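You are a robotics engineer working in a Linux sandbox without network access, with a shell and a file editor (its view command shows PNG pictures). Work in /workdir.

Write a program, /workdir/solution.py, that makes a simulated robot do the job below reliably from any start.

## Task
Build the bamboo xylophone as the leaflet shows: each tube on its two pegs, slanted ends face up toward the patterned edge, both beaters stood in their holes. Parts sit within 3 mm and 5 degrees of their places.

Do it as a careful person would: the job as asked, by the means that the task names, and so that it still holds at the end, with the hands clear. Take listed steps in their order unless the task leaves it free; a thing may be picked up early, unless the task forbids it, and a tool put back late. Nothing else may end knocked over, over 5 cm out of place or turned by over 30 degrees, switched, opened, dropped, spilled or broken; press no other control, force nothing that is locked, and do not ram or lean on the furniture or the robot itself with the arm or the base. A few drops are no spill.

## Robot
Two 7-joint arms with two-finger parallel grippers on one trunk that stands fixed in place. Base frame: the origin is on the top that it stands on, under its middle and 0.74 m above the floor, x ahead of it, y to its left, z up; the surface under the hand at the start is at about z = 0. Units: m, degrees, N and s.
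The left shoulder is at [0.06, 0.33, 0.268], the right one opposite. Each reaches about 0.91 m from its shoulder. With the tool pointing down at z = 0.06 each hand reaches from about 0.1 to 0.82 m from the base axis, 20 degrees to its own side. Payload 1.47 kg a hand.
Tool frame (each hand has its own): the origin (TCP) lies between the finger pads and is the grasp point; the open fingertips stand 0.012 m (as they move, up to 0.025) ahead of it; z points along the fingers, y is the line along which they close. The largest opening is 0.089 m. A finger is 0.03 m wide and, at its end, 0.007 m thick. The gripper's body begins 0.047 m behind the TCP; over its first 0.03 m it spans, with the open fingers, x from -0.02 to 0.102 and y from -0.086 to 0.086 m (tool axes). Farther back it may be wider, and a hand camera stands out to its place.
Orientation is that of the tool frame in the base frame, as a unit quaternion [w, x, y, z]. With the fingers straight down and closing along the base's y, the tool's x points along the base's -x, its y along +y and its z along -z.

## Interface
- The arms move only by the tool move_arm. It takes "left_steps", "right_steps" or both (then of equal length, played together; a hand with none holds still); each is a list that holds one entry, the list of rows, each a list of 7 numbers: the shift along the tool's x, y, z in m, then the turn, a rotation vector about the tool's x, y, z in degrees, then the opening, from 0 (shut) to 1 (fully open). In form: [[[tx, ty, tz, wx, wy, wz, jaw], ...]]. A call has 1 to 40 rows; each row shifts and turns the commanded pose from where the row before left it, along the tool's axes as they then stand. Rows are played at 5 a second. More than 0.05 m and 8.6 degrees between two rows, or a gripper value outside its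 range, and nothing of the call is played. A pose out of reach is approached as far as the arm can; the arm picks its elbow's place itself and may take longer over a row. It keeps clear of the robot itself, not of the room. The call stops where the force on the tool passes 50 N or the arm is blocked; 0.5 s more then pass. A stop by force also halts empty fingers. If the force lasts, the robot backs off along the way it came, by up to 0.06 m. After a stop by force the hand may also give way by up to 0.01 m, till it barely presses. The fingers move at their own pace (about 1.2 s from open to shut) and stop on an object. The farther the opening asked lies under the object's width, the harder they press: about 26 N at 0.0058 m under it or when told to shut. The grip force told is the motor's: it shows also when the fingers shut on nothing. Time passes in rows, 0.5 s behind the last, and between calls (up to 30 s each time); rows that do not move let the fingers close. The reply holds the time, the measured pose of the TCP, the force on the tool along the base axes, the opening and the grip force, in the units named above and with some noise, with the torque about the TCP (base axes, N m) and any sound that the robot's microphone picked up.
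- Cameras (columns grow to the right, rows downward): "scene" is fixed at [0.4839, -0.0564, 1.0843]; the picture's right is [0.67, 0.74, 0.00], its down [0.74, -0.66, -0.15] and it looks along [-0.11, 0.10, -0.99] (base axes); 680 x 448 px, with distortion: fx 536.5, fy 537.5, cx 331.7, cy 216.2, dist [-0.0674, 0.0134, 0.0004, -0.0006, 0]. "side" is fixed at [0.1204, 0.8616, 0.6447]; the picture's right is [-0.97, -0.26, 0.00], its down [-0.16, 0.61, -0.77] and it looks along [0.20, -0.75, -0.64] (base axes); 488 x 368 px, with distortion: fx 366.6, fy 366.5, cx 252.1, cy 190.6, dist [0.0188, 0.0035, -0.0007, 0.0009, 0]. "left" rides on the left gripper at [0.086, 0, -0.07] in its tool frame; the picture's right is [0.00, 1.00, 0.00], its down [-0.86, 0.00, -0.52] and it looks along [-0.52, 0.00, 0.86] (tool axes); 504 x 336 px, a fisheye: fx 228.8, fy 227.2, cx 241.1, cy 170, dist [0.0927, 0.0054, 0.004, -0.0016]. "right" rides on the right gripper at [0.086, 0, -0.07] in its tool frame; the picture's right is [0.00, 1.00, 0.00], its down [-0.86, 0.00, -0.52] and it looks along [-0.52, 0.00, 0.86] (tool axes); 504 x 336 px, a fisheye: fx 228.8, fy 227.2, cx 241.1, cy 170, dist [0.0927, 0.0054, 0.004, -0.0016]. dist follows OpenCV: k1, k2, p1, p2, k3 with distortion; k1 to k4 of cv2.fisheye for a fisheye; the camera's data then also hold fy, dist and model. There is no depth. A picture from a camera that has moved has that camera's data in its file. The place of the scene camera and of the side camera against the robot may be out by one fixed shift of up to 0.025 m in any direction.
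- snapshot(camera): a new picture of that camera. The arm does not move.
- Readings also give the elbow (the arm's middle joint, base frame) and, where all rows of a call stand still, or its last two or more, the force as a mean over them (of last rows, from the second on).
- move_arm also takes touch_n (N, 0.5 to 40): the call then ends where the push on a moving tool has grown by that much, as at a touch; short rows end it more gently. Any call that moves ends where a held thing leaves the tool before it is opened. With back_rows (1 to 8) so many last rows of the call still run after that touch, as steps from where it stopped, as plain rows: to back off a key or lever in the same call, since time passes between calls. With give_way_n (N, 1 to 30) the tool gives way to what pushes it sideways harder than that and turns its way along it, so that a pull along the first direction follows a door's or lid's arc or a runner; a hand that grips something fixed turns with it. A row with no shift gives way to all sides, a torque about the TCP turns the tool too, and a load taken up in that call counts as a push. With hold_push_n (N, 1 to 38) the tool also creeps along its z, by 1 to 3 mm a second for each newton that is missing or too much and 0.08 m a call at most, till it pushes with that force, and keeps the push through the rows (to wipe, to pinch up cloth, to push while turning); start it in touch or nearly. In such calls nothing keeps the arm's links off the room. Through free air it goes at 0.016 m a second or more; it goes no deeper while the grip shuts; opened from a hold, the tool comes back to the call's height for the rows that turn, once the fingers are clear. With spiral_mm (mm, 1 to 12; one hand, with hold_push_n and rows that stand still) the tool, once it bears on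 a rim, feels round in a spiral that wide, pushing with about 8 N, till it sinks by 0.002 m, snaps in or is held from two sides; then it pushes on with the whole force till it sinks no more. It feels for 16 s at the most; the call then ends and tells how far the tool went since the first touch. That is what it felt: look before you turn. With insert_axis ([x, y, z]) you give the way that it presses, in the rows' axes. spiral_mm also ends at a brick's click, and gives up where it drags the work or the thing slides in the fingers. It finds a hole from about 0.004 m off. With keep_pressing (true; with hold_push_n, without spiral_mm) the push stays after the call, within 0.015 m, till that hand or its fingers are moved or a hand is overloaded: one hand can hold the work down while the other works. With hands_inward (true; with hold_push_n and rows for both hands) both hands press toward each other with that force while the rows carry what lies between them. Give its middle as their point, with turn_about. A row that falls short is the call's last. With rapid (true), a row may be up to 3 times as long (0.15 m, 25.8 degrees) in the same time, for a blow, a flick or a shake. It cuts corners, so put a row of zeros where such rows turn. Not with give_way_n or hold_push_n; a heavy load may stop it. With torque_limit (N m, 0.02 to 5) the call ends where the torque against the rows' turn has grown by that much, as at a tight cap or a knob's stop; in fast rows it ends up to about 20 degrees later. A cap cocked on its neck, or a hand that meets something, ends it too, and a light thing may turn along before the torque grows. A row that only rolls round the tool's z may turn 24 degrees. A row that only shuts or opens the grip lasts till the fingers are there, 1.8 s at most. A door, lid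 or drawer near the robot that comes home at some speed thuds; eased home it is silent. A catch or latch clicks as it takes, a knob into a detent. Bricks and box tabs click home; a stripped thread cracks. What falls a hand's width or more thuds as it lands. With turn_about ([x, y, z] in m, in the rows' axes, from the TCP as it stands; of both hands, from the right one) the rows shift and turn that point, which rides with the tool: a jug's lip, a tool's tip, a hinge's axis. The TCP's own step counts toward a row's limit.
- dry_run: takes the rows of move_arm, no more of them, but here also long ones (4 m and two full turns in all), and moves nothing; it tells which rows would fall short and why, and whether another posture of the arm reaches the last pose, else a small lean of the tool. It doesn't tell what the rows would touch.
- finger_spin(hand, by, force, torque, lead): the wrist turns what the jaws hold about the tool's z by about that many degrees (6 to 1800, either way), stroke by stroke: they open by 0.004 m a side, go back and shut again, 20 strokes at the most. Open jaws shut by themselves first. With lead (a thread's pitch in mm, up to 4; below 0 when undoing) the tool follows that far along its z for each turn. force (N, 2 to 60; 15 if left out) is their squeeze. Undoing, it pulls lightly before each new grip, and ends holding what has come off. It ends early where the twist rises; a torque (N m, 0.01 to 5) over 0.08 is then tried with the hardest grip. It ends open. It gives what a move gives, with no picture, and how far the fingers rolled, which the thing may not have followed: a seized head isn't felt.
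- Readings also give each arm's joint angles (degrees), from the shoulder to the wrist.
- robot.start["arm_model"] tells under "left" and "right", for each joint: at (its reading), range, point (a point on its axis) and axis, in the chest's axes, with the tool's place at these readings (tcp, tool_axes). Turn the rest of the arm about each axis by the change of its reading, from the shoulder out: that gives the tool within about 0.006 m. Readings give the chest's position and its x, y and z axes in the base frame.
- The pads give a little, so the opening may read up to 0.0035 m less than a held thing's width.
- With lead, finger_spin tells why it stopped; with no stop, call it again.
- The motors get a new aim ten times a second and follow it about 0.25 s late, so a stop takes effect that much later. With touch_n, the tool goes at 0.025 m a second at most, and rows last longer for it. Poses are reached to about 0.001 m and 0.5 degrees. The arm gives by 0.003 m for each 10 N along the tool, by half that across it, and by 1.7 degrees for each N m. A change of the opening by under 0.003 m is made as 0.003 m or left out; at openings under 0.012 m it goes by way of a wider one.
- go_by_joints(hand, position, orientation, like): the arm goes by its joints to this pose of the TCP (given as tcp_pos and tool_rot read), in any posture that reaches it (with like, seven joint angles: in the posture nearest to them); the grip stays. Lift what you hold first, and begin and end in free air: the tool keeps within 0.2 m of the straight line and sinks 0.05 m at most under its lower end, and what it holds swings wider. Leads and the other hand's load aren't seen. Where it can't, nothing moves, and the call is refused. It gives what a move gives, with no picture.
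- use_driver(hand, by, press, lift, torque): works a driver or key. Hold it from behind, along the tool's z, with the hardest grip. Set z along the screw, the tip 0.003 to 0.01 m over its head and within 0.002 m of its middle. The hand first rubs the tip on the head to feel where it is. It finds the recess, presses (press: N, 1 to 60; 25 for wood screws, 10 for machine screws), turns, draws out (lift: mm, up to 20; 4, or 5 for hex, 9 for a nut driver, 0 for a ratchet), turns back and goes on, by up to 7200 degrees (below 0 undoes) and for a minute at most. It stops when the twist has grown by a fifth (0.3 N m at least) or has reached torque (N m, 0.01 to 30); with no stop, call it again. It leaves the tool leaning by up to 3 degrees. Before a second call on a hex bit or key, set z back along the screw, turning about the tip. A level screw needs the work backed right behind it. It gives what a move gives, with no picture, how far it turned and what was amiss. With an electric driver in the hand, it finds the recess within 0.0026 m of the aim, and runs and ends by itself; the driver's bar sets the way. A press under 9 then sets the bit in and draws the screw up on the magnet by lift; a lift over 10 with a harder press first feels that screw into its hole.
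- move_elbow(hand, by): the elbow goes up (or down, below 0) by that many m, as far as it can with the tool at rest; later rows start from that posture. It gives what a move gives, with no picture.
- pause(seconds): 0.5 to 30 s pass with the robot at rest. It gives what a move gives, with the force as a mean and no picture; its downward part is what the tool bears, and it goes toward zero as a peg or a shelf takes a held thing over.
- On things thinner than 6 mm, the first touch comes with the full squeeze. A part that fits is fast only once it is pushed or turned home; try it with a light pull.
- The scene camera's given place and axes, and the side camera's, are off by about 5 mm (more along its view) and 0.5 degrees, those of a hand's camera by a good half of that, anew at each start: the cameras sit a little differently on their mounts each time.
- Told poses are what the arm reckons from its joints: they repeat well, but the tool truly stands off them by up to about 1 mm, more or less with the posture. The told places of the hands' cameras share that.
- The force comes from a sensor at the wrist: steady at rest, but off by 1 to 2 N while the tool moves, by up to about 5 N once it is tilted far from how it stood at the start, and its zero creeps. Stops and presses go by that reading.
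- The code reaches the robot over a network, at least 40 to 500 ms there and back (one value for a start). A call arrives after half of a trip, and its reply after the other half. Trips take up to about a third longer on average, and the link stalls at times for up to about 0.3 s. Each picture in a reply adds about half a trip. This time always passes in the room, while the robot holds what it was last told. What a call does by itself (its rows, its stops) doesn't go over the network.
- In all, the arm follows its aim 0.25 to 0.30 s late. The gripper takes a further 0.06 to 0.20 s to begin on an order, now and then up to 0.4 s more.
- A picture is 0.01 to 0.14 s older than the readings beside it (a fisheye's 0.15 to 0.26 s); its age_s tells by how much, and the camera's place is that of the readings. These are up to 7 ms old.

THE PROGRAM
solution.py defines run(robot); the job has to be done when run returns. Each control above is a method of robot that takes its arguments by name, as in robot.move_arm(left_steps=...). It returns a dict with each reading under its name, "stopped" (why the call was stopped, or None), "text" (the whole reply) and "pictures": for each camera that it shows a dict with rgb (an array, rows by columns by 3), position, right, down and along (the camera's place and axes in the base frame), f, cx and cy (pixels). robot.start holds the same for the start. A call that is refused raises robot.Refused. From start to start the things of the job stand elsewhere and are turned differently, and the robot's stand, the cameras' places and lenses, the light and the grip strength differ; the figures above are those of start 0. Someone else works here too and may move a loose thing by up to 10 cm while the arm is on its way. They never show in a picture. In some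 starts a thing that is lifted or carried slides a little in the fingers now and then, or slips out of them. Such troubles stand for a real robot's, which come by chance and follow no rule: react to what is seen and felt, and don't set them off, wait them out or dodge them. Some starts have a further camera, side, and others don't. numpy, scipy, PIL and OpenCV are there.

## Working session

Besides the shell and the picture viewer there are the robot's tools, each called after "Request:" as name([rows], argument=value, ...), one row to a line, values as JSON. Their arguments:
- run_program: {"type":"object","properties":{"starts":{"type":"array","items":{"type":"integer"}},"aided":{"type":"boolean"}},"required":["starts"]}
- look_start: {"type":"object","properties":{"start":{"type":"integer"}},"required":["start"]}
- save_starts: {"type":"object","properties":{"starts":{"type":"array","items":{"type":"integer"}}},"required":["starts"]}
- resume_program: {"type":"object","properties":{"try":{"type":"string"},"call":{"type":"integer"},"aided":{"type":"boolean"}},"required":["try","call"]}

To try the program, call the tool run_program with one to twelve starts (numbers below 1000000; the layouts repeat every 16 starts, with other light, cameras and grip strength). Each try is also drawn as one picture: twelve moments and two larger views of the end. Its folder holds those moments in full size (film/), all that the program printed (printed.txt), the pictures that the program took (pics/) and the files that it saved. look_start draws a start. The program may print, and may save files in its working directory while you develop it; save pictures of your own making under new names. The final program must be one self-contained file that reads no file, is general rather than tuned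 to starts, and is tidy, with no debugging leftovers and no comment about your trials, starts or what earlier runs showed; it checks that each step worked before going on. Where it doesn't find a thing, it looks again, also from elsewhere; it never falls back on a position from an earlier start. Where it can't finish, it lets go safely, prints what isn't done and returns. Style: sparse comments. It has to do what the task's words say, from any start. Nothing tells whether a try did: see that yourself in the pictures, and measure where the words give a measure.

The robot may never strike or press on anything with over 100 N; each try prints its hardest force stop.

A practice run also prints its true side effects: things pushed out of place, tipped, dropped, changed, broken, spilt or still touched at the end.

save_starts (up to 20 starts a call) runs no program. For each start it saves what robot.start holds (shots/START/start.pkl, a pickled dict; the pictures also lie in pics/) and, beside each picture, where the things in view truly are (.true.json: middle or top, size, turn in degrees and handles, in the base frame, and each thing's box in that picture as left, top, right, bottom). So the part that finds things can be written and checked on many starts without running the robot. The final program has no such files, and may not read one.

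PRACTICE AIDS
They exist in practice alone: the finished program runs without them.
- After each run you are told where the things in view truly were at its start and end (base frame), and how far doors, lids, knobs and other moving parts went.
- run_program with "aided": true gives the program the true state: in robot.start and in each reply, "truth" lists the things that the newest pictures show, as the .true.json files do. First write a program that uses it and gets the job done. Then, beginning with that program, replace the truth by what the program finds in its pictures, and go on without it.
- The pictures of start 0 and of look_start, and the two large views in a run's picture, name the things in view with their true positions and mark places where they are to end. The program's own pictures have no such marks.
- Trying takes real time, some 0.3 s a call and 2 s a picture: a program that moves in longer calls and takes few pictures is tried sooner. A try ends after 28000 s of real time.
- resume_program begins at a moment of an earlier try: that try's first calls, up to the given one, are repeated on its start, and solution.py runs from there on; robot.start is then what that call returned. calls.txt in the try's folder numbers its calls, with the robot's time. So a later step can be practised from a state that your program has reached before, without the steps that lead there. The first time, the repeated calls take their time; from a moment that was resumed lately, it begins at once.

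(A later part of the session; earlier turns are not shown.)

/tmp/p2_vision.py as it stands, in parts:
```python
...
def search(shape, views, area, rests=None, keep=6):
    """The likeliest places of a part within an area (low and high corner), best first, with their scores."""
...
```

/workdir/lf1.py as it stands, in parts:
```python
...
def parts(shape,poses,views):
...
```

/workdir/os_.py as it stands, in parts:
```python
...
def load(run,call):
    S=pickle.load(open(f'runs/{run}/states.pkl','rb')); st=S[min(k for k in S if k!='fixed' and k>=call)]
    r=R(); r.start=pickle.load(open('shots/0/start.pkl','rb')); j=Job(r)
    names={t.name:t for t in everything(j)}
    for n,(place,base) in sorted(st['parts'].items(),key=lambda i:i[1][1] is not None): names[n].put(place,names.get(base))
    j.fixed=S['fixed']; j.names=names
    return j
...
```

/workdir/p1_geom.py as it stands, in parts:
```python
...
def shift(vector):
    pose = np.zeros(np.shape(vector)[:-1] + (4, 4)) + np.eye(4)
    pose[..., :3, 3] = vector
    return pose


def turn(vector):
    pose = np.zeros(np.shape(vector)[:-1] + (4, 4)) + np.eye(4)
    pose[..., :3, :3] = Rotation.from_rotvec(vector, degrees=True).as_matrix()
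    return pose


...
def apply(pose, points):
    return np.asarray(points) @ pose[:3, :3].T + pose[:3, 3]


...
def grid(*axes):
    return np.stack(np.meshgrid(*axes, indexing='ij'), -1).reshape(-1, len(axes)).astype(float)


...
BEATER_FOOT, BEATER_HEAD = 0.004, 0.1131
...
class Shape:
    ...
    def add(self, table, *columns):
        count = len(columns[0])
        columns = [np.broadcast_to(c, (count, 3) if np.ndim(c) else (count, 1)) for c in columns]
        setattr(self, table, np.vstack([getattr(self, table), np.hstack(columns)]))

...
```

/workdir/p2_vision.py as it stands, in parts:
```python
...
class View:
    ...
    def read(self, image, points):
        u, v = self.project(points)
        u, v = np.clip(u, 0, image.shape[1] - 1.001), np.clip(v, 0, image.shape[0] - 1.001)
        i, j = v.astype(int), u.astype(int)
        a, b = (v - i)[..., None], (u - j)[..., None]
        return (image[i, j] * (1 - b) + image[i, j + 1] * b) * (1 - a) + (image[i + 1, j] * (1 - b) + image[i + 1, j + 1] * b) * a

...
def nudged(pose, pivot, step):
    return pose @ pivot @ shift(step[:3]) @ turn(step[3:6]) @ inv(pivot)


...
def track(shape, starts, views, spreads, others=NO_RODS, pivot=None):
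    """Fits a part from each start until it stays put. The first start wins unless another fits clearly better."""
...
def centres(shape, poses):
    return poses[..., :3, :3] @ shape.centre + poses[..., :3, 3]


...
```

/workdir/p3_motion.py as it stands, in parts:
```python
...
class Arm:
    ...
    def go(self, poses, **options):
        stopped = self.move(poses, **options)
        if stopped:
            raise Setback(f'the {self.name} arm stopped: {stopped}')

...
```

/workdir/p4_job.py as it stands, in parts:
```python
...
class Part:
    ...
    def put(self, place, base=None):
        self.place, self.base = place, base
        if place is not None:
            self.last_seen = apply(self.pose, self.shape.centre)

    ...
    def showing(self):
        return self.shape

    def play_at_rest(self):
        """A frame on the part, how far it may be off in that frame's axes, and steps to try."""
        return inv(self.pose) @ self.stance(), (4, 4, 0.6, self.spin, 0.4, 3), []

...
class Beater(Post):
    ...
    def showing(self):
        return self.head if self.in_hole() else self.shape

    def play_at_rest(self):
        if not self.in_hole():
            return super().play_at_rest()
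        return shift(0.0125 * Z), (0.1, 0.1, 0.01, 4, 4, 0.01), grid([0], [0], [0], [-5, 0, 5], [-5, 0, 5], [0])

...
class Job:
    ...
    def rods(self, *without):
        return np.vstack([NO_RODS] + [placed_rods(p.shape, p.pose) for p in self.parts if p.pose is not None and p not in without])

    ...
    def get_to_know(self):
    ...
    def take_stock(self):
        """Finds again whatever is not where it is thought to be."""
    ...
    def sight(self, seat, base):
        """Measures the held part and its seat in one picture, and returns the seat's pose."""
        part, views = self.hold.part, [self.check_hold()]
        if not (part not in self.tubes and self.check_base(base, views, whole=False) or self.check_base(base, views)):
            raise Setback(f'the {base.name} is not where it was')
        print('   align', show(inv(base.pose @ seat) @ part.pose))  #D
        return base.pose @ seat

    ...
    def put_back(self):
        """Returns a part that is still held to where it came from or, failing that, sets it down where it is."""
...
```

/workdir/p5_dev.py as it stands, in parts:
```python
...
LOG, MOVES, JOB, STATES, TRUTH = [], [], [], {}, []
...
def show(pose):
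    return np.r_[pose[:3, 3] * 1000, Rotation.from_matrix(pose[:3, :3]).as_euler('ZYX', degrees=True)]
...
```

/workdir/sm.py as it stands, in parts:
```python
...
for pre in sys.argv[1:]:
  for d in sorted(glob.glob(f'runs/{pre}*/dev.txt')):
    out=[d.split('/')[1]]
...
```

```bash
cd /workdir && ./lg.sh 035_start31 "== beater 1" 70 170; cat lg.sh
```

```text
== beater 1 756.2 709.3
 options 22 304
 plan True right [ -0. -6.52 21.22 -90. 15. -180. ] 1.64 [ 18.71 -31.29 3.67 126.62 -4.62 70.99 -154. ] [ 50.78 -25.46 27.02 154.88 5.36 35.56 -150.45] height 0.24
 [pic 111 c502 t=767] check beater 1 [-0. 0. -0. -0. 0.16 -1.02] [0.67 0.89 0. ] [ 1.77 -0.37 -0.02]
 [pic 112 c505 t=771] check beater 1 [-0. 0. -0. -0. 0.04 -0.19] [0.67 0.89 0. ] [ 0.33 -0.08 -0.01]
 at pick [ 0. -0.05 -0.32 -0.08 -0.07 -0.02] [ 0.2 -0.5 0.6]
 gripped 0.0159 [ 0.2 -0.4 0.6] [ 0.1 -0.05 -0.35 -0.08 -0.07 -0.02]
 [pic 113 c512 t=779] held [-0.44 -0.44 0.69 0.71 -8.22 -0.61] [0.87 0.8 0.43] 0.0159
 [pic 114 c516 t=786] held [ 0.23 -0.04 -0.02 0.15 9.34 -0.24] [0.89 0.56 0.67] 0.0159
 base board [ 0.68 -0.78 0.03 -0.17 0.01 0. ] [0.6 0.8 0. ]
 align [ -1.74 -18.35 31.08 -0.19 0.23 -9.15]
 [pic 115 c519 t=789] held [-0.19 0.12 -0. -0.15 0.03 0.09] [0.84 0.67 0.67] 0.0159
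 base board [-0.13 0.51 0.06 0.18 0.02 0.02] [0.79 0.9 0. ]
 align [-0.43 0.18 20.14 -0.26 -0.03 -0.16]
 down 0.0 0.0 [ 0.35 1.37 -0.04] [ 0.1 -0.5 1.1] stopped in row 15 (right hand): the force on the tool changed by as much as was 
 felt 3.997700616374204 4.0
 [pic 116 c523 t=795] held [ 0.05 -0.14 0. 0.05 -1.05 -0.02] [0. 0.69 0. ] 0.0159
 is at [-0.79 2.79 0.14 0.17 0.28 1. ]
 corner [-0.74 0.96 0. ] [ 0.33 0.02 -0. ] [ 0.2 -0.1 0.5]
 corner [ 0.13 -0.58 0.15] [ 0.1 -0.9 4.4] [-1.03 -0.97 0. ]
 [pic 117 c529 t=803] base board [-0.08 0.01 -0.07 -0.12 -0.02 -0.02] [0.62 0.84 0. ]
== beater 2 802.8 709.3
 options 62 374
 plan True right [ -0. -0. 18.2 -90. 0. 180. ] 0.28 [ 22.04 -26.88 0.03 119.17 0.37 87.73 -155. ] [ 47.31 -4.26 27.06 133. 2.56 50.82 -150.4 ] height 0.24
 off [ 2.13 -0.43 -0.77 0.01 -0.07 0.17] None
 [pic 118 c537 t=812] check beater 2 [ 0. 0. -0. -0. 0.46 -0.98] [0.67 0.89 0. ] [ 1.67 -0.89 -0.03]
 [pic 119 c540 t=816] check beater 2 [-0. 0. -0. -0. 0.01 -0.02] [0.67 0.89 0. ] [ 0.04 -0.01 -0. ]
 at pick [-0.02 0.45 -0.46 -0.19 -0.12 0.23] [ 0. -0.4 0.6]
 gripped 0.0159 [ 0.2 -0.2 0.7] [-0.03 0.36 -0.56 -0.2 -0.11 -0.22]
 [pic 120 c547 t=824] held [ 0.09 -0.49 0. -0.12 -0.04 0.13] [0.25 0.8 0.67] 0.0159
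 [pic 121 c551 t=831] held [ 0.03 -0.05 -0. 0.28 0.48 -0.3 ] [0.71 0.8 0.67] 0.0159
 base board [ 0.13 -0.44 -0.13 -0.03 -0.01 0. ] [0.76 0.72 0. ]
 align [-1.13 -0.78 29.58 -0.24 0.33 -0.51]
 [pic 122 c554 t=834] held [-0.03 0.06 -0. -0.05 0.02 0.05] [0.75 0.8 0.67] 0.0159
 base board [ 0.01 0.6 0.08 0.11 0. -0. ] [0.71 0.71 0. ]
 align [-0.67 -0.46 21.11 -0.25 0.1 -0.1 ]
 down 0.0 0.0 [0.33 0.66 0.32] [ 0.4 -0.4 0.8] stopped in row 15 (right hand): the force on the tool changed by as much as was 
 felt 4.190262007354732 4.0
 [pic 123 c558 t=840] held [-0. -0.03 -0. -0.01 -0.33 0.01] [0. 0.8 0. ] 0.0159
 is at [-0.58 1.65 0.13 0.23 0.15 0.39]
 corner [-0.69 0.95 0. ] [ 0.05 0.52 -0. ] [0.5 0.8 0.5]
 corner [-0.18 0.19 -0.03] [-0.1 -0.4 3. ] [-1.03 -0.97 -0. ]
 [pic 124 c564 t=847] base board [ 0. -0.07 0.02 -0.02 0. 0. ] [0.71 0. 0. ]
 [pic 132 c593 t=890] base board [-0.27 -0.57 0.29 0.2 0.02 0.01] [0.83 0.31 0.65]
The xylophone is built.
#!/bin/bash
# lg.sh RUN FROMPATTERN N : compact log
awk "/$2/{f=1} f" runs/$1/dev.txt | sed -E 's/(   \[pic [0-9]+ c[0-9]+ t=[0-9]+\]){2,}(   \[pic)/\2/; s/ +/ /g' | grep -Ev "^ check .* \[0\.[5-9]|^ base stand|plan False.*XX" | cut -c1-${4:-190} | head -${3:-60}
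```

```bash
cd /workdir && cat > e50.py <<'EOF'
import sys,glob,re,numpy as np
for d in sorted(glob.glob(f'runs/{sys.argv[1]}*/dev.txt')):
    out=[d.split('/')[1][4:]]; seated=set(); cur=None; t=0
    for l in open(d):
        m=re.findall(r't=(\d+)\]',l)
        if m: t=int(m[-1])
        if l.startswith('== beater'): cur=l.split()[2]; seated.discard(cur); out.append('|b'+cur)
        if 'corner' in l and cur: seated.add(cur)
        m=re.search(r'check beater (\d) \[.*\] \[.*\] \[(.*)\]',l)
        if m and cur and (m[1] in seated or out.count('|b'+m[1])>1):
            v=np.array(m[2].split(),float); out.append('%s%s:%.1f@%d'%('' if m[1] in seated else 'pre',m[1],np.linalg.norm(v),t))
    print(' '.join(out))
EOF
python3 e50.py 035; python3 e50.py 026
```

```text
start27 |b1 1:1.5@795 |b2 2:1.9@845 1:0.2@887 2:1.1@887
start28 |b1 1:1.2@642 |b2 2:1.4@685 1:0.2@722 2:1.0@722
start29 |b1 1:8.4@837 |b1 pre1:0.8@849 pre1:0.3@854 1:3.4@889 |b2 2:2.8@947 1:4.0@993 2:2.7@993
start30 |b1 1:1.0@867 |b2 2:1.4@914 1:0.8@963 2:1.4@963
start31 |b1 1:3.1@803 |b2 2:3.9@847 1:3.7@890 2:4.3@890
start32 |b1 1:0.9@749 |b2 2:6.9@799 |b2 pre2:0.7@810 pre2:0.1@815 2:10.8@845 |b2 pre2:0.5@855 pre2:0.4@860 2:1.6@891 1:0.3@926 2:1.1@926
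start33 |b1 1:3.5@644 |b2 2:0.8@687 1:7.9@723 2:0.6@723 |b1 pre1:0.3@734 pre1:0.4@738 1:7.5@764 |b1 pre1:0.2@774 pre1:0.3@778 1:0.5@804 1:0.6@848 2:0.7@848
start34 |b1 1:2.9@722 |b2 2:2.4@770 1:4.2@804 2:3.4@804
start35 |b1 1:4.2@875 |b2 2:1.1@926 1:4.3@976 2:0.1@976
start36 |b1 1:0.4@739 |b2 2:0.6@785 1:1.4@817 2:1.1@817
start37 |b1 1:0.1@938 |b2 2:0.8@996 1:1.3@1038 2:2.6@1038
start38 |b1 1:5.8@837 |b1 pre1:0.4@849 pre1:0.3@854 1:0.3@890 |b2 2:3.8@946 1:0.6@991 2:3.6@991
start21 |b1 1:3.5@1002 |b2 2:3.1@1051 1:2.6@1092 2:2.4@1092
start22 |b1 1:0.9@770 |b2 2:3.7@816 1:0.6@854 2:3.6@854
start23 |b1 1:9.5@692 |b1 pre1:0.8@703 pre1:0.2@707 1:1.3@732 |b2 2:1.7@776 1:0.3@812 2:1.3@812
start24 |b1 1:8.1@679 |b1 pre1:0.1@688 pre1:0.4@692 1:4.0@718 |b2 2:1.2@758 1:4.4@795 2:1.8@795
start25 |b1 1:5.4@631 |b1 pre1:0.6@639 pre1:0.6@643 1:3.6@669 |b2 2:5.9@712 |b2 pre2:0.4@719 pre2:0.3@723 2:3.6@749 1:5.0@779 2:4.2@779 |b1 pre1:0.2@789 pre1:0.7@793 1:0.7@818 1:1.4@861 2:4.2@861
start26 |b1 1:7.7@775 |b1 pre1:1.5@787 pre1:0.1@791 1:1.7@821 |b2 2:1.1@871 1:0.8@914 2:0.7@914
```

```bash
cd /workdir && tail -n 4 runs/035_start31/calls.txt | cut -c1-200 && cat > t11.py <<'EOF'
import numpy as np
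def run(robot):
    for k in range(7):
        r = robot.snapshot(camera='scene'); t = r['truth']; t = t['things'] if isinstance(t, dict) else t
        if k == 0: print([x for x in t if x['name'] == 'beater'][0])
        b = [x for x in t if x['name'] == 'xylophone board'][0]
        a = np.radians(b['turn_deg'] if 'turn_deg' in b else b.get('turn', 0)); R = np.array([[np.cos(a), np.sin(a)], [-np.sin(a), np.cos(a)]])
        print(r.get('t'), [(R @ (np.array(x['middle'][:2]) - b['middle'][:2]) * 1000).round(1).tolist() for x in t if x['name'] == 'beater'])
        robot.pause(seconds=30)
EOF
python3 - <<'EOF'
import json
t=json.load(open('/workdir/shots/0/pics/000_scene.true.json'))
t=t['things'] if isinstance(t,dict) else t
print([x for x in t if x['name'] in('beater','xylophone board')][:2])
EOF
cat rs.py
```

```text
591 888.5 s go_by_joints
592 889.6 s pause
593 889.8 s snapshot
594 896.9 s go_by_joints
[{'name': 'xylophone board', 'centre': [0.464, -0.017, 0.009], 'size': [0.28, 0.15, 0.018], 'yaw': -174.0, 'tilt': 0, 'foot_top_z': [0.0, 0.018], 'box': [260, 203, 400, 356]}, {'name': 'beater', 'centre': [0.347, -0.172, 0.063], 'size': [0.016, 0.016, 0.118], 'yaw': -86.0, 'tilt': 2, 'foot_top_z': [0.004, 0.122], 'box': [224, 281, 241, 291]}]
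# rs.py RUN CALL [test.py]: dev solution.py that resumes with the job's state at that call
import sys,pickle,base64,os,numpy as np
run,call=sys.argv[1],int(sys.argv[2]); d=f'runs/{run}'
if os.path.exists(d+'/states.pkl'):
    S=pickle.load(open(d+'/states.pkl','rb')); st=dict(S[call],fixed=S['fixed'],call=call)
else:
    st=pickle.load(open(d+'/made.pkl','rb')); st['call']=call
src=''.join(open(f).read() for f in ('p1_geom.py','p2_vision.py','p3_motion.py','p4_job.py'))
src+="\n\nimport pickle, base64\nRESUME = pickle.loads(base64.b64decode('%s'))\n"%base64.b64encode(pickle.dumps(st)).decode()
if len(sys.argv)>3: src+=open(sys.argv[3]).read()
open('solution.py','w').write(src+open('p5_dev.py').read())
```

```bash
cd /workdir && cat > t11.py <<'EOF'
import numpy as np
def run(robot):
    for k in range(8):
        r = robot.snapshot(camera='scene'); t = r['truth']; t = t['things'] if isinstance(t, dict) else t
        b = [x for x in t if x['name'] == 'xylophone board'][0]
        if k == 0: print(b)
        a = np.radians(b['yaw']); R = np.array([[np.cos(a), np.sin(a)], [-np.sin(a), np.cos(a)]])
        print(k * 30, [((R @ (np.array(x['centre'][:2]) - b['centre'][:2]) * 1000).round(1).tolist(), x['tilt']) for x in t if x['name'] == 'beater'])
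        robot.pause(seconds=30)
EOF
cp t11.py solution.py
```

```text
(no output)
```

Request:
resume_program(try="035_start31", call=594, aided=true)

```text
start 31: the program ran to its end; ended at 1144 s after 16 calls; force stops 0; side effects: none; picture: runs/036_start31/film.png
truly, at the start (base frame, m): xylophone board middle [0.298, 0.049, 0.009], turned -2.0 degrees; trestle middle [0.364, -0.325, 0.07], turned -92.0 degrees; beater middle [0.37, -0.201, 0.063], turned -92.0 degrees; trestle middle [0.412, -0.327, 0.07], turned -92.0 degrees; beater middle [0.418, -0.202, 0.063], turned -92.0 degrees; pink banded bamboo tube middle [0.327, 0.356, 0.009], turned -73.0 degrees; purple banded bamboo tube middle [0.195, -0.244, 0.009], turned 178.0 degrees; blue banded bamboo tube middle [0.318, 0.236, 0.009], turned -86.0 degrees; teal banded bamboo tube middle [0.338, 0.48, 0.009], turned 12.0 degrees; green banded bamboo tube middle [0.356, -0.123, 0.009], turned 73.0 degrees; yellow banded bamboo tube middle [0.362, 0.188, 0.009], turned -86.0 degrees; orange banded bamboo tube middle [0.41, 0.444, 0.009], turned -1.0 degrees; red banded bamboo tube middle [0.284, 0.287, 0.009], turned -90.0 degrees; lantern leaflet middle [0.551, -0.38, 0.133], turned 90.0 degrees; trestle stand middle [0.389, -0.313, 0.009], turned -92.0 degrees; xylophone leaflet middle [0.566, 0.371, 0.133], turned -91.0 degrees
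truly, at the end (base frame, m): xylophone board middle [0.299, 0.049, 0.009], turned -2.0 degrees; trestle middle [0.302, 0.089, 0.07], turned 5.0 degrees; beater middle [0.17, 0.078, 0.063], turned -46.0 degrees; trestle middle [0.299, 0.01, 0.07], turned -8.0 degrees; beater middle [0.169, 0.027, 0.063], turned -46.0 degrees; pink banded bamboo tube middle [0.201, 0.052, 0.066], turned -1.0 degrees; purple banded bamboo tube middle [0.23, 0.051, 0.074], turned -2.0 degrees; blue banded bamboo tube middle [0.258, 0.05, 0.082], turned -2.0 degrees; teal banded bamboo tube middle [0.285, 0.051, 0.09], turned -2.0 degrees; green banded bamboo tube middle [0.313, 0.05, 0.098], turned -2.0 degrees; yellow banded bamboo tube middle [0.341, 0.048, 0.106], turned -2.0 degrees; orange banded bamboo tube middle [0.369, 0.047, 0.114], turned -2.0 degrees; red banded bamboo tube middle [0.397, 0.046, 0.122], turned -2.0 degrees
{'name': 'xylophone board', 'centre': [0.299, 0.049, 0.009], 'size': [0.28, 0.15, 0.018], 'yaw': -2.0, 'tilt': 0, 'foot_top_z': [0.0, 0.018]}
0 [([-129.9, 24.5], 2), ([-129.2, -26.5], 1)]
30 [([-129.9, 24.5], 2), ([-129.2, -26.5], 1)]
60 [([-129.9, 24.5], 2), ([-129.2, -26.5], 1)]
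90 [([-129.9, 24.5], 2), ([-129.2, -26.5], 1)]
120 [([-129.9, 24.5], 2), ([-129.2, -26.5], 1)]
150 [([-129.9, 24.5], 2), ([-129.2, -26.5], 1)]
180 [([-129.9, 24.5], 2), ([-129.2, -26.5], 1)]
210 [([-129.9, 24.5], 2), ([-129.2, -26.5], 1)]
```

```bash
cd /workdir && mkdir -p bak/c10 && cp p?_*.py bak/c10/ && cat > t12.py <<'EOF'

import random
V = {}
def rest_in_corner(self, goal, base):
    hold, arm = self.hold, self.hold.arm
    V.update(press=random.choice([0.0033, 0.006]), relook=random.choice([0, 1]), release=random.choice([0.021, 0.032]), head=random.choice([0.0007, 0.0013]), down=random.choice([0.0025, 0.0035]))
    hold.grasp.release = V['release']
    corner, foot = base.pose[:3, :3] @ (-1, -1, 0), apply(goal, BEATER_FOOT * Z)
    head = centres(hold.part.shape, goal) + V['head'] * corner
    swing = np.degrees(np.cross(Z, head - V['press'] * corner - centres(hold.part.shape, hold.part.pose)) / (BEATER_HEAD - BEATER_FOOT))
    lifted = shift(0.002 * Z) @ arm.aim
    f0 = arm.force
    arm.go([lifted, shift(foot + V['press'] * corner) @ turn(swing) @ shift(-foot) @ lifted], step=0.001)
    if V['relook']:
        seat = inv(base.pose) @ goal
        goal = self.sight(seat, base)
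        head = centres(hold.part.shape, goal) + V['head'] * corner
    offset = (head - centres(hold.part.shape, arm.pose @ hold.pose)) * (1, 1, 0)
    f1 = arm.force
    arm.go([shift(offset - V['down'] * Z) @ arm.aim], step=0.001)
    R = base.pose[:3, :3].T
    V.update(arm=arm.name, toolx=(R @ arm.pose[:3, 0]).round(2).tolist(), offset=(R @ offset * 1000).round(2).tolist(), f1=(R @ f1).round(1).tolist(), f2=(R @ arm.force).round(1).tolist(),
             believed=(R @ centres(hold.part.shape, arm.pose @ hold.pose - goal) * 1000).round(2).tolist())
Job.rest_in_corner = rest_in_corner
_check = Job.check_part
def check_part(self, part, views, twisted=False):
    if part in self.beaters and part.base is self.board and V:
        pivot, spreads, steps = part.play_at_rest()
        pose, found = track(part.showing(), [part.pose] + [nudged(part.pose, pivot, step) for step in steps], views, spreads, self.rods(part), pivot)
        print('   RESULT', dict(V, name=part.name, board=show(self.board.pose).round(2).tolist()[:4], got=(self.board.pose[:3, :3].T @ centres(part.shape, pose - part.pose) * 1000).round(2).tolist()))
        V.clear(); part.measured = pose
        return True
    return _check(self, part, views, twisted)
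Job.check_part = check_part
_build = Job.build
def build(self):
    self.get_to_know()
    random.seed(int(self.board.pose[0, 3] * 1e6))
    for part in self.parts[:10]:
        for k in range(3):
            try:
                if part.base is not self.board: self.seat(part)
            except Setback as s:
                print(s); self.put_back(); self.take_stock()
    for k in range(44):
        b = self.beaters[k % 2]; self.tries = iter(range(60))
        try:
            if k > 1: b.put(b.measured)
            self.seat(b)
        except Setback as s:
            print(s); self.put_back(); self.take_stock()
            if b.pose is None: break
            b.measured = b.pose
        del LOG[:-30]
Job.build = build
EOF
cat p1_geom.py p2_vision.py p3_motion.py p4_job.py t12.py p5_dev.py > solution.py; python3 -c "import ast;ast.parse(open('solution.py').read())"
```

```text
(no output)
```

Request:
run_program(starts=[31,32,33,34,29,38], aided=true)

```text
start 31: the program ran to its end; ended at 2538 s after 2028 calls; force stops 0; side effects: none; picture: runs/037_start31/film.png
truly, at the start (base frame, m): xylophone board middle [0.298, 0.049, 0.009], turned -2.0 degrees; trestle middle [0.364, -0.325, 0.07], turned -92.0 degrees; beater middle [0.37, -0.201, 0.063], turned -92.0 degrees; trestle middle [0.412, -0.327, 0.07], turned -92.0 degrees; beater middle [0.418, -0.202, 0.063], turned -92.0 degrees; pink banded bamboo tube middle [0.327, 0.356, 0.009], turned -73.0 degrees; purple banded bamboo tube middle [0.195, -0.244, 0.009], turned 178.0 degrees; blue banded bamboo tube middle [0.318, 0.236, 0.009], turned -86.0 degrees; teal banded bamboo tube middle [0.338, 0.48, 0.009], turned 12.0 degrees; green banded bamboo tube middle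 [0.356, -0.123, 0.009], turned 73.0 degrees; yellow banded bamboo tube middle [0.362, 0.188, 0.009], turned -86.0 degrees; orange banded bamboo tube middle [0.41, 0.444, 0.009], turned -1.0 degrees; red banded bamboo tube middle [0.284, 0.287, 0.009], turned -90.0 degrees; lantern leaflet middle [0.551, -0.38, 0.133], turned 90.0 degrees; trestle stand middle [0.389, -0.313, 0.009], turned -92.0 degrees; xylophone leaflet middle [0.566, 0.371, 0.133], turned -91.0 degrees
truly, at the end (base frame, m): xylophone board middle [0.288, 0.037, 0.009], turned 3.0 degrees; trestle middle [0.288, 0.077, 0.07], turned 9.0 degrees; beater middle [0.161, 0.054, 0.063], turned -42.0 degrees; trestle middle [0.292, -0.002, 0.07], turned -4.0 degrees; beater middle [0.16, 0.0, 0.063], turned -42.0 degrees; pink banded bamboo tube middle [0.191, 0.033, 0.066], turned 2.0 degrees; purple banded bamboo tube middle [0.219, 0.033, 0.074], turned 3.0 degrees; blue banded bamboo tube middle [0.247, 0.035, 0.082], turned 2.0 degrees; teal banded bamboo tube middle [0.275, 0.037, 0.09], turned 2.0 degrees; green banded bamboo tube middle [0.302, 0.037, 0.098], turned 2.0 degrees; yellow banded bamboo tube middle [0.331, 0.039, 0.106], turned 2.0 degrees; orange banded bamboo tube middle [0.358, 0.04, 0.114], turned 2.0 degrees; red banded bamboo tube middle [0.386, 0.042, 0.122], turned 2.0 degrees
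The xylophone is built.
cpu 170 pics 30

start 32: the program ran to its end; ended at 2907 s after 2062 calls; force stops 0; side effects: none; picture: runs/037_start32/film.png
truly, at the start (base frame, m): xylophone board middle [0.464, -0.017, 0.009], turned -174.0 degrees; trestle middle [0.354, -0.297, 0.07], turned -86.0 degrees; beater middle [0.347, -0.172, 0.063], turned -86.0 degrees; trestle middle [0.402, -0.293, 0.07], turned -86.0 degrees; beater middle [0.395, -0.169, 0.063], turned -86.0 degrees; pink banded bamboo tube middle [0.368, 0.17, 0.009], turned 101.0 degrees; purple banded bamboo tube middle [0.216, -0.312, 0.009], turned 117.0 degrees; blue banded bamboo tube middle [0.171, 0.168, 0.009], turned -79.0 degrees; teal banded bamboo tube middle [0.29, 0.495, 0.009], turned -128.0 degrees; green banded bamboo tube middle [0.226, -0.169, 0.009], turned -143.0 degrees; yellow banded bamboo tube middle [0.166, -0.011, 0.009], turned -128.0 degrees; orange banded bamboo tube middle [0.313, 0.368, 0.009], turned -98.0 degrees; red banded bamboo tube middle [0.319, 0.316, 0.009], turned -87.0 degrees; lantern leaflet middle [0.551, -0.38, 0.133], turned 90.0 degrees; grooved post middle [0.715, 0.175, 0.073], turned 90.0 degrees; grooved post middle [0.715, 0.215, 0.073], turned 90.0 degrees
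truly, at the end (base frame, m): xylophone board middle [0.469, -0.004, 0.009], turned -169.0 degrees; trestle middle [0.461, 0.034, 0.07], turned -176.0 degrees; beater middle [0.59, 0.045, 0.063], turned -80.0 degrees; trestle middle [0.475, -0.043, 0.07], turned -163.0 degrees; beater middle [0.599, -0.006, 0.063], turned -80.0 degrees; pink banded bamboo tube middle [0.566, 0.014, 0.066], turned -169.0 degrees; purple banded bamboo tube middle [0.538, 0.008, 0.074], turned -169.0 degrees; blue banded bamboo tube middle [0.51, 0.003, 0.082], turned -169.0 degrees; teal banded bamboo tube middle [0.483, -0.002, 0.09], turned -169.0 degrees; green banded bamboo tube middle [0.456, -0.007, 0.098], turned -169.0 degrees; yellow banded bamboo tube middle [0.429, -0.012, 0.106], turned -169.0 degrees; orange banded bamboo tube middle [0.401, -0.017, 0.114], turned -169.0 degrees; red banded bamboo tube middle [0.374, -0.022, 0.122], turned -169.0 degrees
the blue tube is not where it was
The xylophone is built.
cpu 180 pics 30

start 33: the program ran to its end; ended at 2417 s after 2004 calls; force stops 0; side effects: none; picture: runs/037_start33/film.png
truly, at the start (base frame, m): xylophone board middle [0.294, 0.071, 0.009], turned -168.0 degrees; trestle middle [0.333, -0.25, 0.07], turned -91.0 degrees; beater middle [0.337, -0.125, 0.063], turned -91.0 degrees; trestle middle [0.381, -0.251, 0.07], turned -91.0 degrees; beater middle [0.385, -0.126, 0.063], turned -91.0 degrees; pink banded bamboo tube middle [0.224, 0.576, 0.009], turned -109.0 degrees; purple banded bamboo tube middle [0.202, -0.208, 0.009], turned 152.0 degrees; blue banded bamboo tube middle [0.257, 0.286, 0.009], turned -96.0 degrees; teal banded bamboo tube middle [0.29, 0.483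, 0.009], turned -91.0 degrees; green banded bamboo tube middle [0.074, -0.149, 0.009], turned 131.0 degrees; yellow banded bamboo tube middle [0.292, 0.222, 0.009], turned -85.0 degrees; orange banded bamboo tube middle [0.273, 0.403, 0.009], turned -99.0 degrees; red banded bamboo tube middle [0.295, 0.336, 0.009], turned -95.0 degrees; lantern leaflet middle [0.551, -0.33, 0.133], turned 90.0 degrees; trestle stand middle [0.357, -0.237, 0.009], turned -91.0 degrees; grooved post middle [0.715, 0.225, 0.073], turned 90.0 degrees
truly, at the end (base frame, m): xylophone board middle [0.304, 0.09, 0.009], turned -162.0 degrees; trestle middle [0.291, 0.127, 0.07], turned -169.0 degrees; beater middle [0.418, 0.154, 0.063], turned -72.0 degrees; trestle middle [0.315, 0.052, 0.07], turned -155.0 degrees; beater middle [0.43, 0.1, 0.063], turned -85.0 degrees; pink banded bamboo tube middle [0.397, 0.12, 0.066], turned -162.0 degrees; purple banded bamboo tube middle [0.371, 0.111, 0.074], turned -163.0 degrees; blue banded bamboo tube middle [0.344, 0.103, 0.082], turned -162.0 degrees; teal banded bamboo tube middle [0.318, 0.094, 0.09], turned -162.0 degrees; green banded bamboo tube middle [0.292, 0.086, 0.098], turned -163.0 degrees; yellow banded bamboo tube middle [0.265, 0.077, 0.106], turned -162.0 degrees; orange banded bamboo tube middle [0.239, 0.068, 0.114], turned -162.0 degrees; red banded bamboo tube middle [0.212, 0.06, 0.122], turned -162.0 degrees
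The xylophone is built.
cpu 170 pics 30

start 34: the program ran to its end; ended at 2903 s after 2200 calls; force stops 0; side effects: none; picture: runs/037_start34/film.png
truly, at the start (base frame, m): xylophone board middle [0.437, -0.004, 0.009], turned 23.0 degrees; trestle middle [0.348, -0.346, 0.07], turned -79.0 degrees; beater middle [0.326, -0.223, 0.063], turned -79.0 degrees; trestle middle [0.395, -0.337, 0.07], turned -79.0 degrees; beater middle [0.373, -0.214, 0.063], turned -79.0 degrees; pink banded bamboo tube middle [0.264, 0.336, 0.009], turned -90.0 degrees; purple banded bamboo tube middle [0.145, -0.162, 0.009], turned 172.0 degrees; blue banded bamboo tube middle [0.173, 0.168, 0.009], turned -98.0 degrees; teal banded bamboo tube middle [0.236, 0.506, 0.009], turned -42.0 degrees; green banded bamboo tube middle [0.252, -0.307, 0.009], turned -172.0 degrees; yellow banded bamboo tube middle [0.186, 0.006, 0.009], turned -53.0 degrees; orange banded bamboo tube middle [0.315, 0.394, 0.009], turned -85.0 degrees; red banded bamboo tube middle [0.327, 0.279, 0.009], turned -88.0 degrees; lantern leaflet middle [0.551, -0.38, 0.133], turned 90.0 degrees; trestle stand middle [0.369, -0.328, 0.009], turned -79.0 degrees; top frame middle [0.78, -0.35, 0.018], turned 90.0 degrees
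truly, at the end (base frame, m): xylophone board middle [0.434, -0.02, 0.009], turned 28.0 degrees; trestle middle [0.417, 0.016, 0.07], turned 34.0 degrees; beater middle [0.31, -0.056, 0.063], turned -63.0 degrees; trestle middle [0.454, -0.055, 0.07], turned 21.0 degrees; beater middle [0.332, -0.103, 0.063], turned -65.0 degrees; pink banded bamboo tube middle [0.348, -0.065, 0.066], turned 28.0 degrees; purple banded bamboo tube middle [0.373, -0.052, 0.074], turned 28.0 degrees; blue banded bamboo tube middle [0.398, -0.039, 0.082], turned 28.0 degrees; teal banded bamboo tube middle [0.422, -0.026, 0.09], turned 27.0 degrees; green banded bamboo tube middle [0.448, -0.014, 0.098], turned 27.0 degrees; yellow banded bamboo tube middle [0.472, -0.001, 0.106], turned 28.0 degrees; orange banded bamboo tube middle [0.496, 0.012, 0.114], turned 27.0 degrees; red banded bamboo tube middle [0.521, 0.024, 0.122], turned 28.0 degrees
The xylophone is built.
cpu 200 pics 30

start 29: the program ran to its end; ended at 3739 s after 2327 calls; force stops 0; side effects: none; picture: runs/037_start29/film.png
truly, at the start (base frame, m): xylophone board middle [0.382, 0.105, 0.009], turned -96.0 degrees; trestle middle [0.341, -0.251, 0.07], turned -78.0 degrees; beater middle [0.317, -0.129, 0.063], turned -78.0 degrees; trestle middle [0.388, -0.241, 0.07], turned -78.0 degrees; beater middle [0.364, -0.119, 0.063], turned -78.0 degrees; pink banded bamboo tube middle [0.253, 0.431, 0.009], turned -85.0 degrees; purple banded bamboo tube middle [0.183, 0.151, 0.009], turned 51.0 degrees; blue banded bamboo tube middle [0.33, 0.329, 0.009], turned -90.0 degrees; teal banded bamboo tube middle [0.33, 0.603, 0.009], turned -85.0 degrees; green banded bamboo tube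 middle [0.208, -0.141, 0.009], turned 2.0 degrees; yellow banded bamboo tube middle [0.309, 0.293, 0.009], turned -90.0 degrees; orange banded bamboo tube middle [0.299, 0.503, 0.009], turned -83.0 degrees; red banded bamboo tube middle [0.318, 0.373, 0.009], turned -95.0 degrees; lantern leaflet middle [0.551, -0.28, 0.133], turned 90.0 degrees; trestle stand middle [0.362, -0.233, 0.009], turned -78.0 degrees; xylophone leaflet middle [0.559, 0.48, 0.133], turned -90.0 degrees
truly, at the end (base frame, m): xylophone board middle [0.36, 0.118, 0.009], turned -88.0 degrees; trestle middle [0.321, 0.116, 0.07], turned -95.0 degrees; beater middle [0.381, 0.246, 0.063], turned -73.0 degrees; trestle middle [0.4, 0.118, 0.07], turned -82.0 degrees; beater middle [0.331, 0.245, 0.063], turned -43.0 degrees; pink banded bamboo tube middle [0.358, 0.215, 0.066], turned -89.0 degrees; purple banded bamboo tube middle [0.359, 0.187, 0.074], turned -89.0 degrees; blue banded bamboo tube middle [0.359, 0.16, 0.082], turned -89.0 degrees; teal banded bamboo tube middle [0.36, 0.132, 0.09], turned -90.0 degrees; green banded bamboo tube middle [0.36, 0.104, 0.098], turned -90.0 degrees; yellow banded bamboo tube middle [0.361, 0.077, 0.106], turned -89.0 degrees; orange banded bamboo tube middle [0.362, 0.049, 0.114], turned -89.0 degrees; red banded bamboo tube middle [0.362, 0.021, 0.122], turned -89.0 degrees
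the beater 1 leans
the beater 2 does not go into its seat
the beater 2 did not stay where it was put
the beater 1 leans
the beater 2 was missed
there is no way to carry the beater 2
there is no way to carry the beater 2
The xylophone is built.
cpu 228 pics 30

start 38: the program ran to its end; ended at 3238 s after 2053 calls; force stops 0; side effects: none; picture: runs/037_start38/film.png
truly, at the start (base frame, m): xylophone board middle [0.377, 0.101, 0.009], turned -82.0 degrees; trestle middle [0.356, -0.26, 0.07], turned -84.0 degrees; beater middle [0.344, -0.136, 0.063], turned -84.0 degrees; trestle middle [0.404, -0.255, 0.07], turned -84.0 degrees; beater middle [0.392, -0.131, 0.063], turned -84.0 degrees; pink banded bamboo tube middle [0.209, 0.291, 0.009], turned -54.0 degrees; purple banded bamboo tube middle [0.194, -0.027, 0.009], turned 24.0 degrees; blue banded bamboo tube middle [0.539, 0.035, 0.009], turned 158.0 degrees; teal banded bamboo tube middle [0.198, 0.568, 0.009], turned -62.0 degrees; green banded bamboo tube middle [0.113, -0.175, 0.009], turned 101.0 degrees; yellow banded bamboo tube middle [0.168, 0.137, 0.009], turned 11.0 degrees; orange banded bamboo tube middle [0.355, 0.449, 0.009], turned -74.0 degrees; red banded bamboo tube middle [0.284, 0.37, 0.009], turned -87.0 degrees; trestle stand middle [0.378, -0.244, 0.009], turned -84.0 degrees; lantern leaflet middle [0.551, -0.28, 0.133], turned 90.0 degrees; xylophone leaflet middle [0.559, 0.48, 0.133], turned -90.0 degrees
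truly, at the end (base frame, m): xylophone board middle [0.368, 0.104, 0.009], turned -79.0 degrees; trestle middle [0.33, 0.095, 0.07], turned -85.0 degrees; beater middle [0.323, 0.226, 0.063], turned -34.0 degrees; trestle middle [0.408, 0.11, 0.07], turned -72.0 degrees; beater middle [0.368, 0.233, 0.063], turned -62.0 degrees; pink banded bamboo tube middle [0.35, 0.199, 0.066], turned -79.0 degrees; purple banded bamboo tube middle [0.356, 0.172, 0.074], turned -79.0 degrees; blue banded bamboo tube middle [0.361, 0.145, 0.082], turned -79.0 degrees; teal banded bamboo tube middle [0.366, 0.117, 0.09], turned -80.0 degrees; green banded bamboo tube middle [0.372, 0.091, 0.098], turned -79.0 degrees; yellow banded bamboo tube middle [0.376, 0.063, 0.106], turned -79.0 degrees; orange banded bamboo tube middle [0.383, 0.036, 0.114], turned -79.0 degrees; red banded bamboo tube middle [0.388, 0.009, 0.122], turned -79.0 degrees
The xylophone is built.
cpu 179 pics 30
```

```bash
cd /workdir && cat > e51.py <<'EOF'
import sys,glob,re,numpy as np
R=[]
for pre in sys.argv[1:]:
  for d in sorted(glob.glob(f'runs/{pre}*/dev.txt')):
    last=None
    for l in open(d):
        if 'RESULT' in l:
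            r=eval(l.split('RESULT')[1]); r['run']=d.split('/')[1]
            b=np.array(r['board']); a=np.radians(b[3]); hole=b[:2]-127*np.array([np.cos(a),np.sin(a)])
            r['shift']=0 if last is None else np.linalg.norm(hole-last); last=hole
            r['n']=np.linalg.norm(r['got'][:2]); R.append(r)
def rep(name,S):
    n=np.array([r['n'] for r in S]); g=np.array([r['got'][:2] for r in S]); ok=n<4.5
    print('%-28s N=%3d  <2: %.2f <3: %.2f <4.5: %.2f  mean(ok) %s sd %s shift %.2f'%(name,len(S),(n<2).mean(),(n<3).mean(),ok.mean(),g[ok].mean(0).round(2),g[ok].std(0).round(2),np.mean([r['shift'] for r in S])))
keys=[k for k in R[0] if k not in('toolx','offset','f1','f2','believed','board','got','shift','n')]
for k in keys:
    for v in sorted({r[k] for r in R}): rep(f'{k}={v}',[r for r in R if r[k]==v])
import matplotlib; matplotlib.use('Agg'); import matplotlib.pyplot as plt
runs=sorted({r['run'] for r in R}); f,ax=plt.subplots(2,(len(runs)+1)//2,figsize=(13,8.5))
K=keys[0]; vs=sorted({r[K] for r in R})
for a,run in zip(ax.ravel(),runs):
    for v,c in zip(vs,'brgm'):
        for nm,m in (('beater 1','o'),('beater 2','x')):
            g=np.array([r['got'][:2] for r in R if r['run']==run and r[K]==v and r['name']==nm]).reshape(-1,2); a.plot(g[:,0],g[:,1],c+m,mfc='none')
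    a.set_title(run+' '+str([r['toolx'] for r in R if r['run']==run][-2:]),fontsize=8); a.set_xlim(-12,12); a.set_ylim(-12,12); a.grid()
plt.tight_layout(); plt.savefig('v/o.png',dpi=85)
EOF
python3 e51.py 037
```

```text
press=0.0033                 N=137  <2: 0.50 <3: 0.58 <4.5: 0.74  mean(ok) [-0.86 -0.83] sd [1.27 1.21] shift 1.17
press=0.006                  N=123  <2: 0.41 <3: 0.48 <4.5: 0.63  mean(ok) [-0.95 -0.66] sd [1.36 1.05] shift 2.10
relook=0                     N=130  <2: 0.38 <3: 0.45 <4.5: 0.62  mean(ok) [-0.98 -0.84] sd [1.39 1.34] shift 1.43
relook=1                     N=130  <2: 0.55 <3: 0.62 <4.5: 0.75  mean(ok) [-0.83 -0.69] sd [1.23 0.95] shift 1.79
release=0.021                N=147  <2: 0.49 <3: 0.57 <4.5: 0.71  mean(ok) [-0.82 -0.77] sd [1.26 1.06] shift 1.50
release=0.032                N=113  <2: 0.42 <3: 0.49 <4.5: 0.65  mean(ok) [-1.   -0.73] sd [1.36 1.26] shift 1.75
head=0.0007                  N=124  <2: 0.52 <3: 0.57 <4.5: 0.67  mean(ok) [-0.74 -0.59] sd [1.21 1.03] shift 1.60
head=0.0013                  N=136  <2: 0.41 <3: 0.50 <4.5: 0.70  mean(ok) [-1.03 -0.9 ] sd [1.37 1.22] shift 1.62
down=0.0025                  N=126  <2: 0.43 <3: 0.55 <4.5: 0.70  mean(ok) [-0.93 -0.94] sd [1.32 1.13] shift 1.71
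down=0.0035                  N=134  <2: 0.49 <3: 0.52 <4.5: 0.67  mean(ok) [-0.86 -0.58] sd [1.3  1.14] shift 1.52
arm=left                     N= 99  <2: 0.49 <3: 0.54 <4.5: 0.65  mean(ok) [-0.65 -0.34] sd [1.4  1.13] shift 1.87
arm=right                    N=161  <2: 0.44 <3: 0.53 <4.5: 0.71  mean(ok) [-1.04 -0.99] sd [1.23 1.09] shift 1.45
name=beater 1                N=132  <2: 0.48 <3: 0.55 <4.5: 0.69  mean(ok) [-0.7  -0.85] sd [1.27 1.13] shift 1.82
name=beater 2                N=128  <2: 0.45 <3: 0.52 <4.5: 0.68  mean(ok) [-1.1  -0.66] sd [1.32 1.15] shift 1.39
run=037_start29              N= 40  <2: 0.45 <3: 0.47 <4.5: 0.60  mean(ok) [-0.59 -0.51] sd [1.43 1.21] shift 3.15
run=037_start31              N= 44  <2: 0.39 <3: 0.45 <4.5: 0.64  mean(ok) [-0.69 -1.24] sd [1.37 0.97] shift 1.15
run=037_start32              N= 44  <2: 0.45 <3: 0.59 <4.5: 0.75  mean(ok) [-0.82 -1.01] sd [1.01 1.28] shift 0.96
run=037_start33              N= 44  <2: 0.48 <3: 0.57 <4.5: 0.70  mean(ok) [-1.04 -0.48] sd [1.4  0.95] shift 1.87
run=037_start34              N= 44  <2: 0.45 <3: 0.52 <4.5: 0.73  mean(ok) [-1.42 -1.07] sd [1.25 0.87] shift 1.96
run=037_start38              N= 44  <2: 0.55 <3: 0.59 <4.5: 0.68  mean(ok) [-0.71 -0.17] sd [1.23 1.17] shift 0.71Traceback (most recent call last):
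  File "/workdir/e51.py", line 18, in <module>
    import matplotlib; matplotlib.use('Agg'); import matplotlib.pyplot as plt
    ^^^^^^^^^^^^^^^^^
ModuleNotFoundError: No module named 'matplotlib'
```

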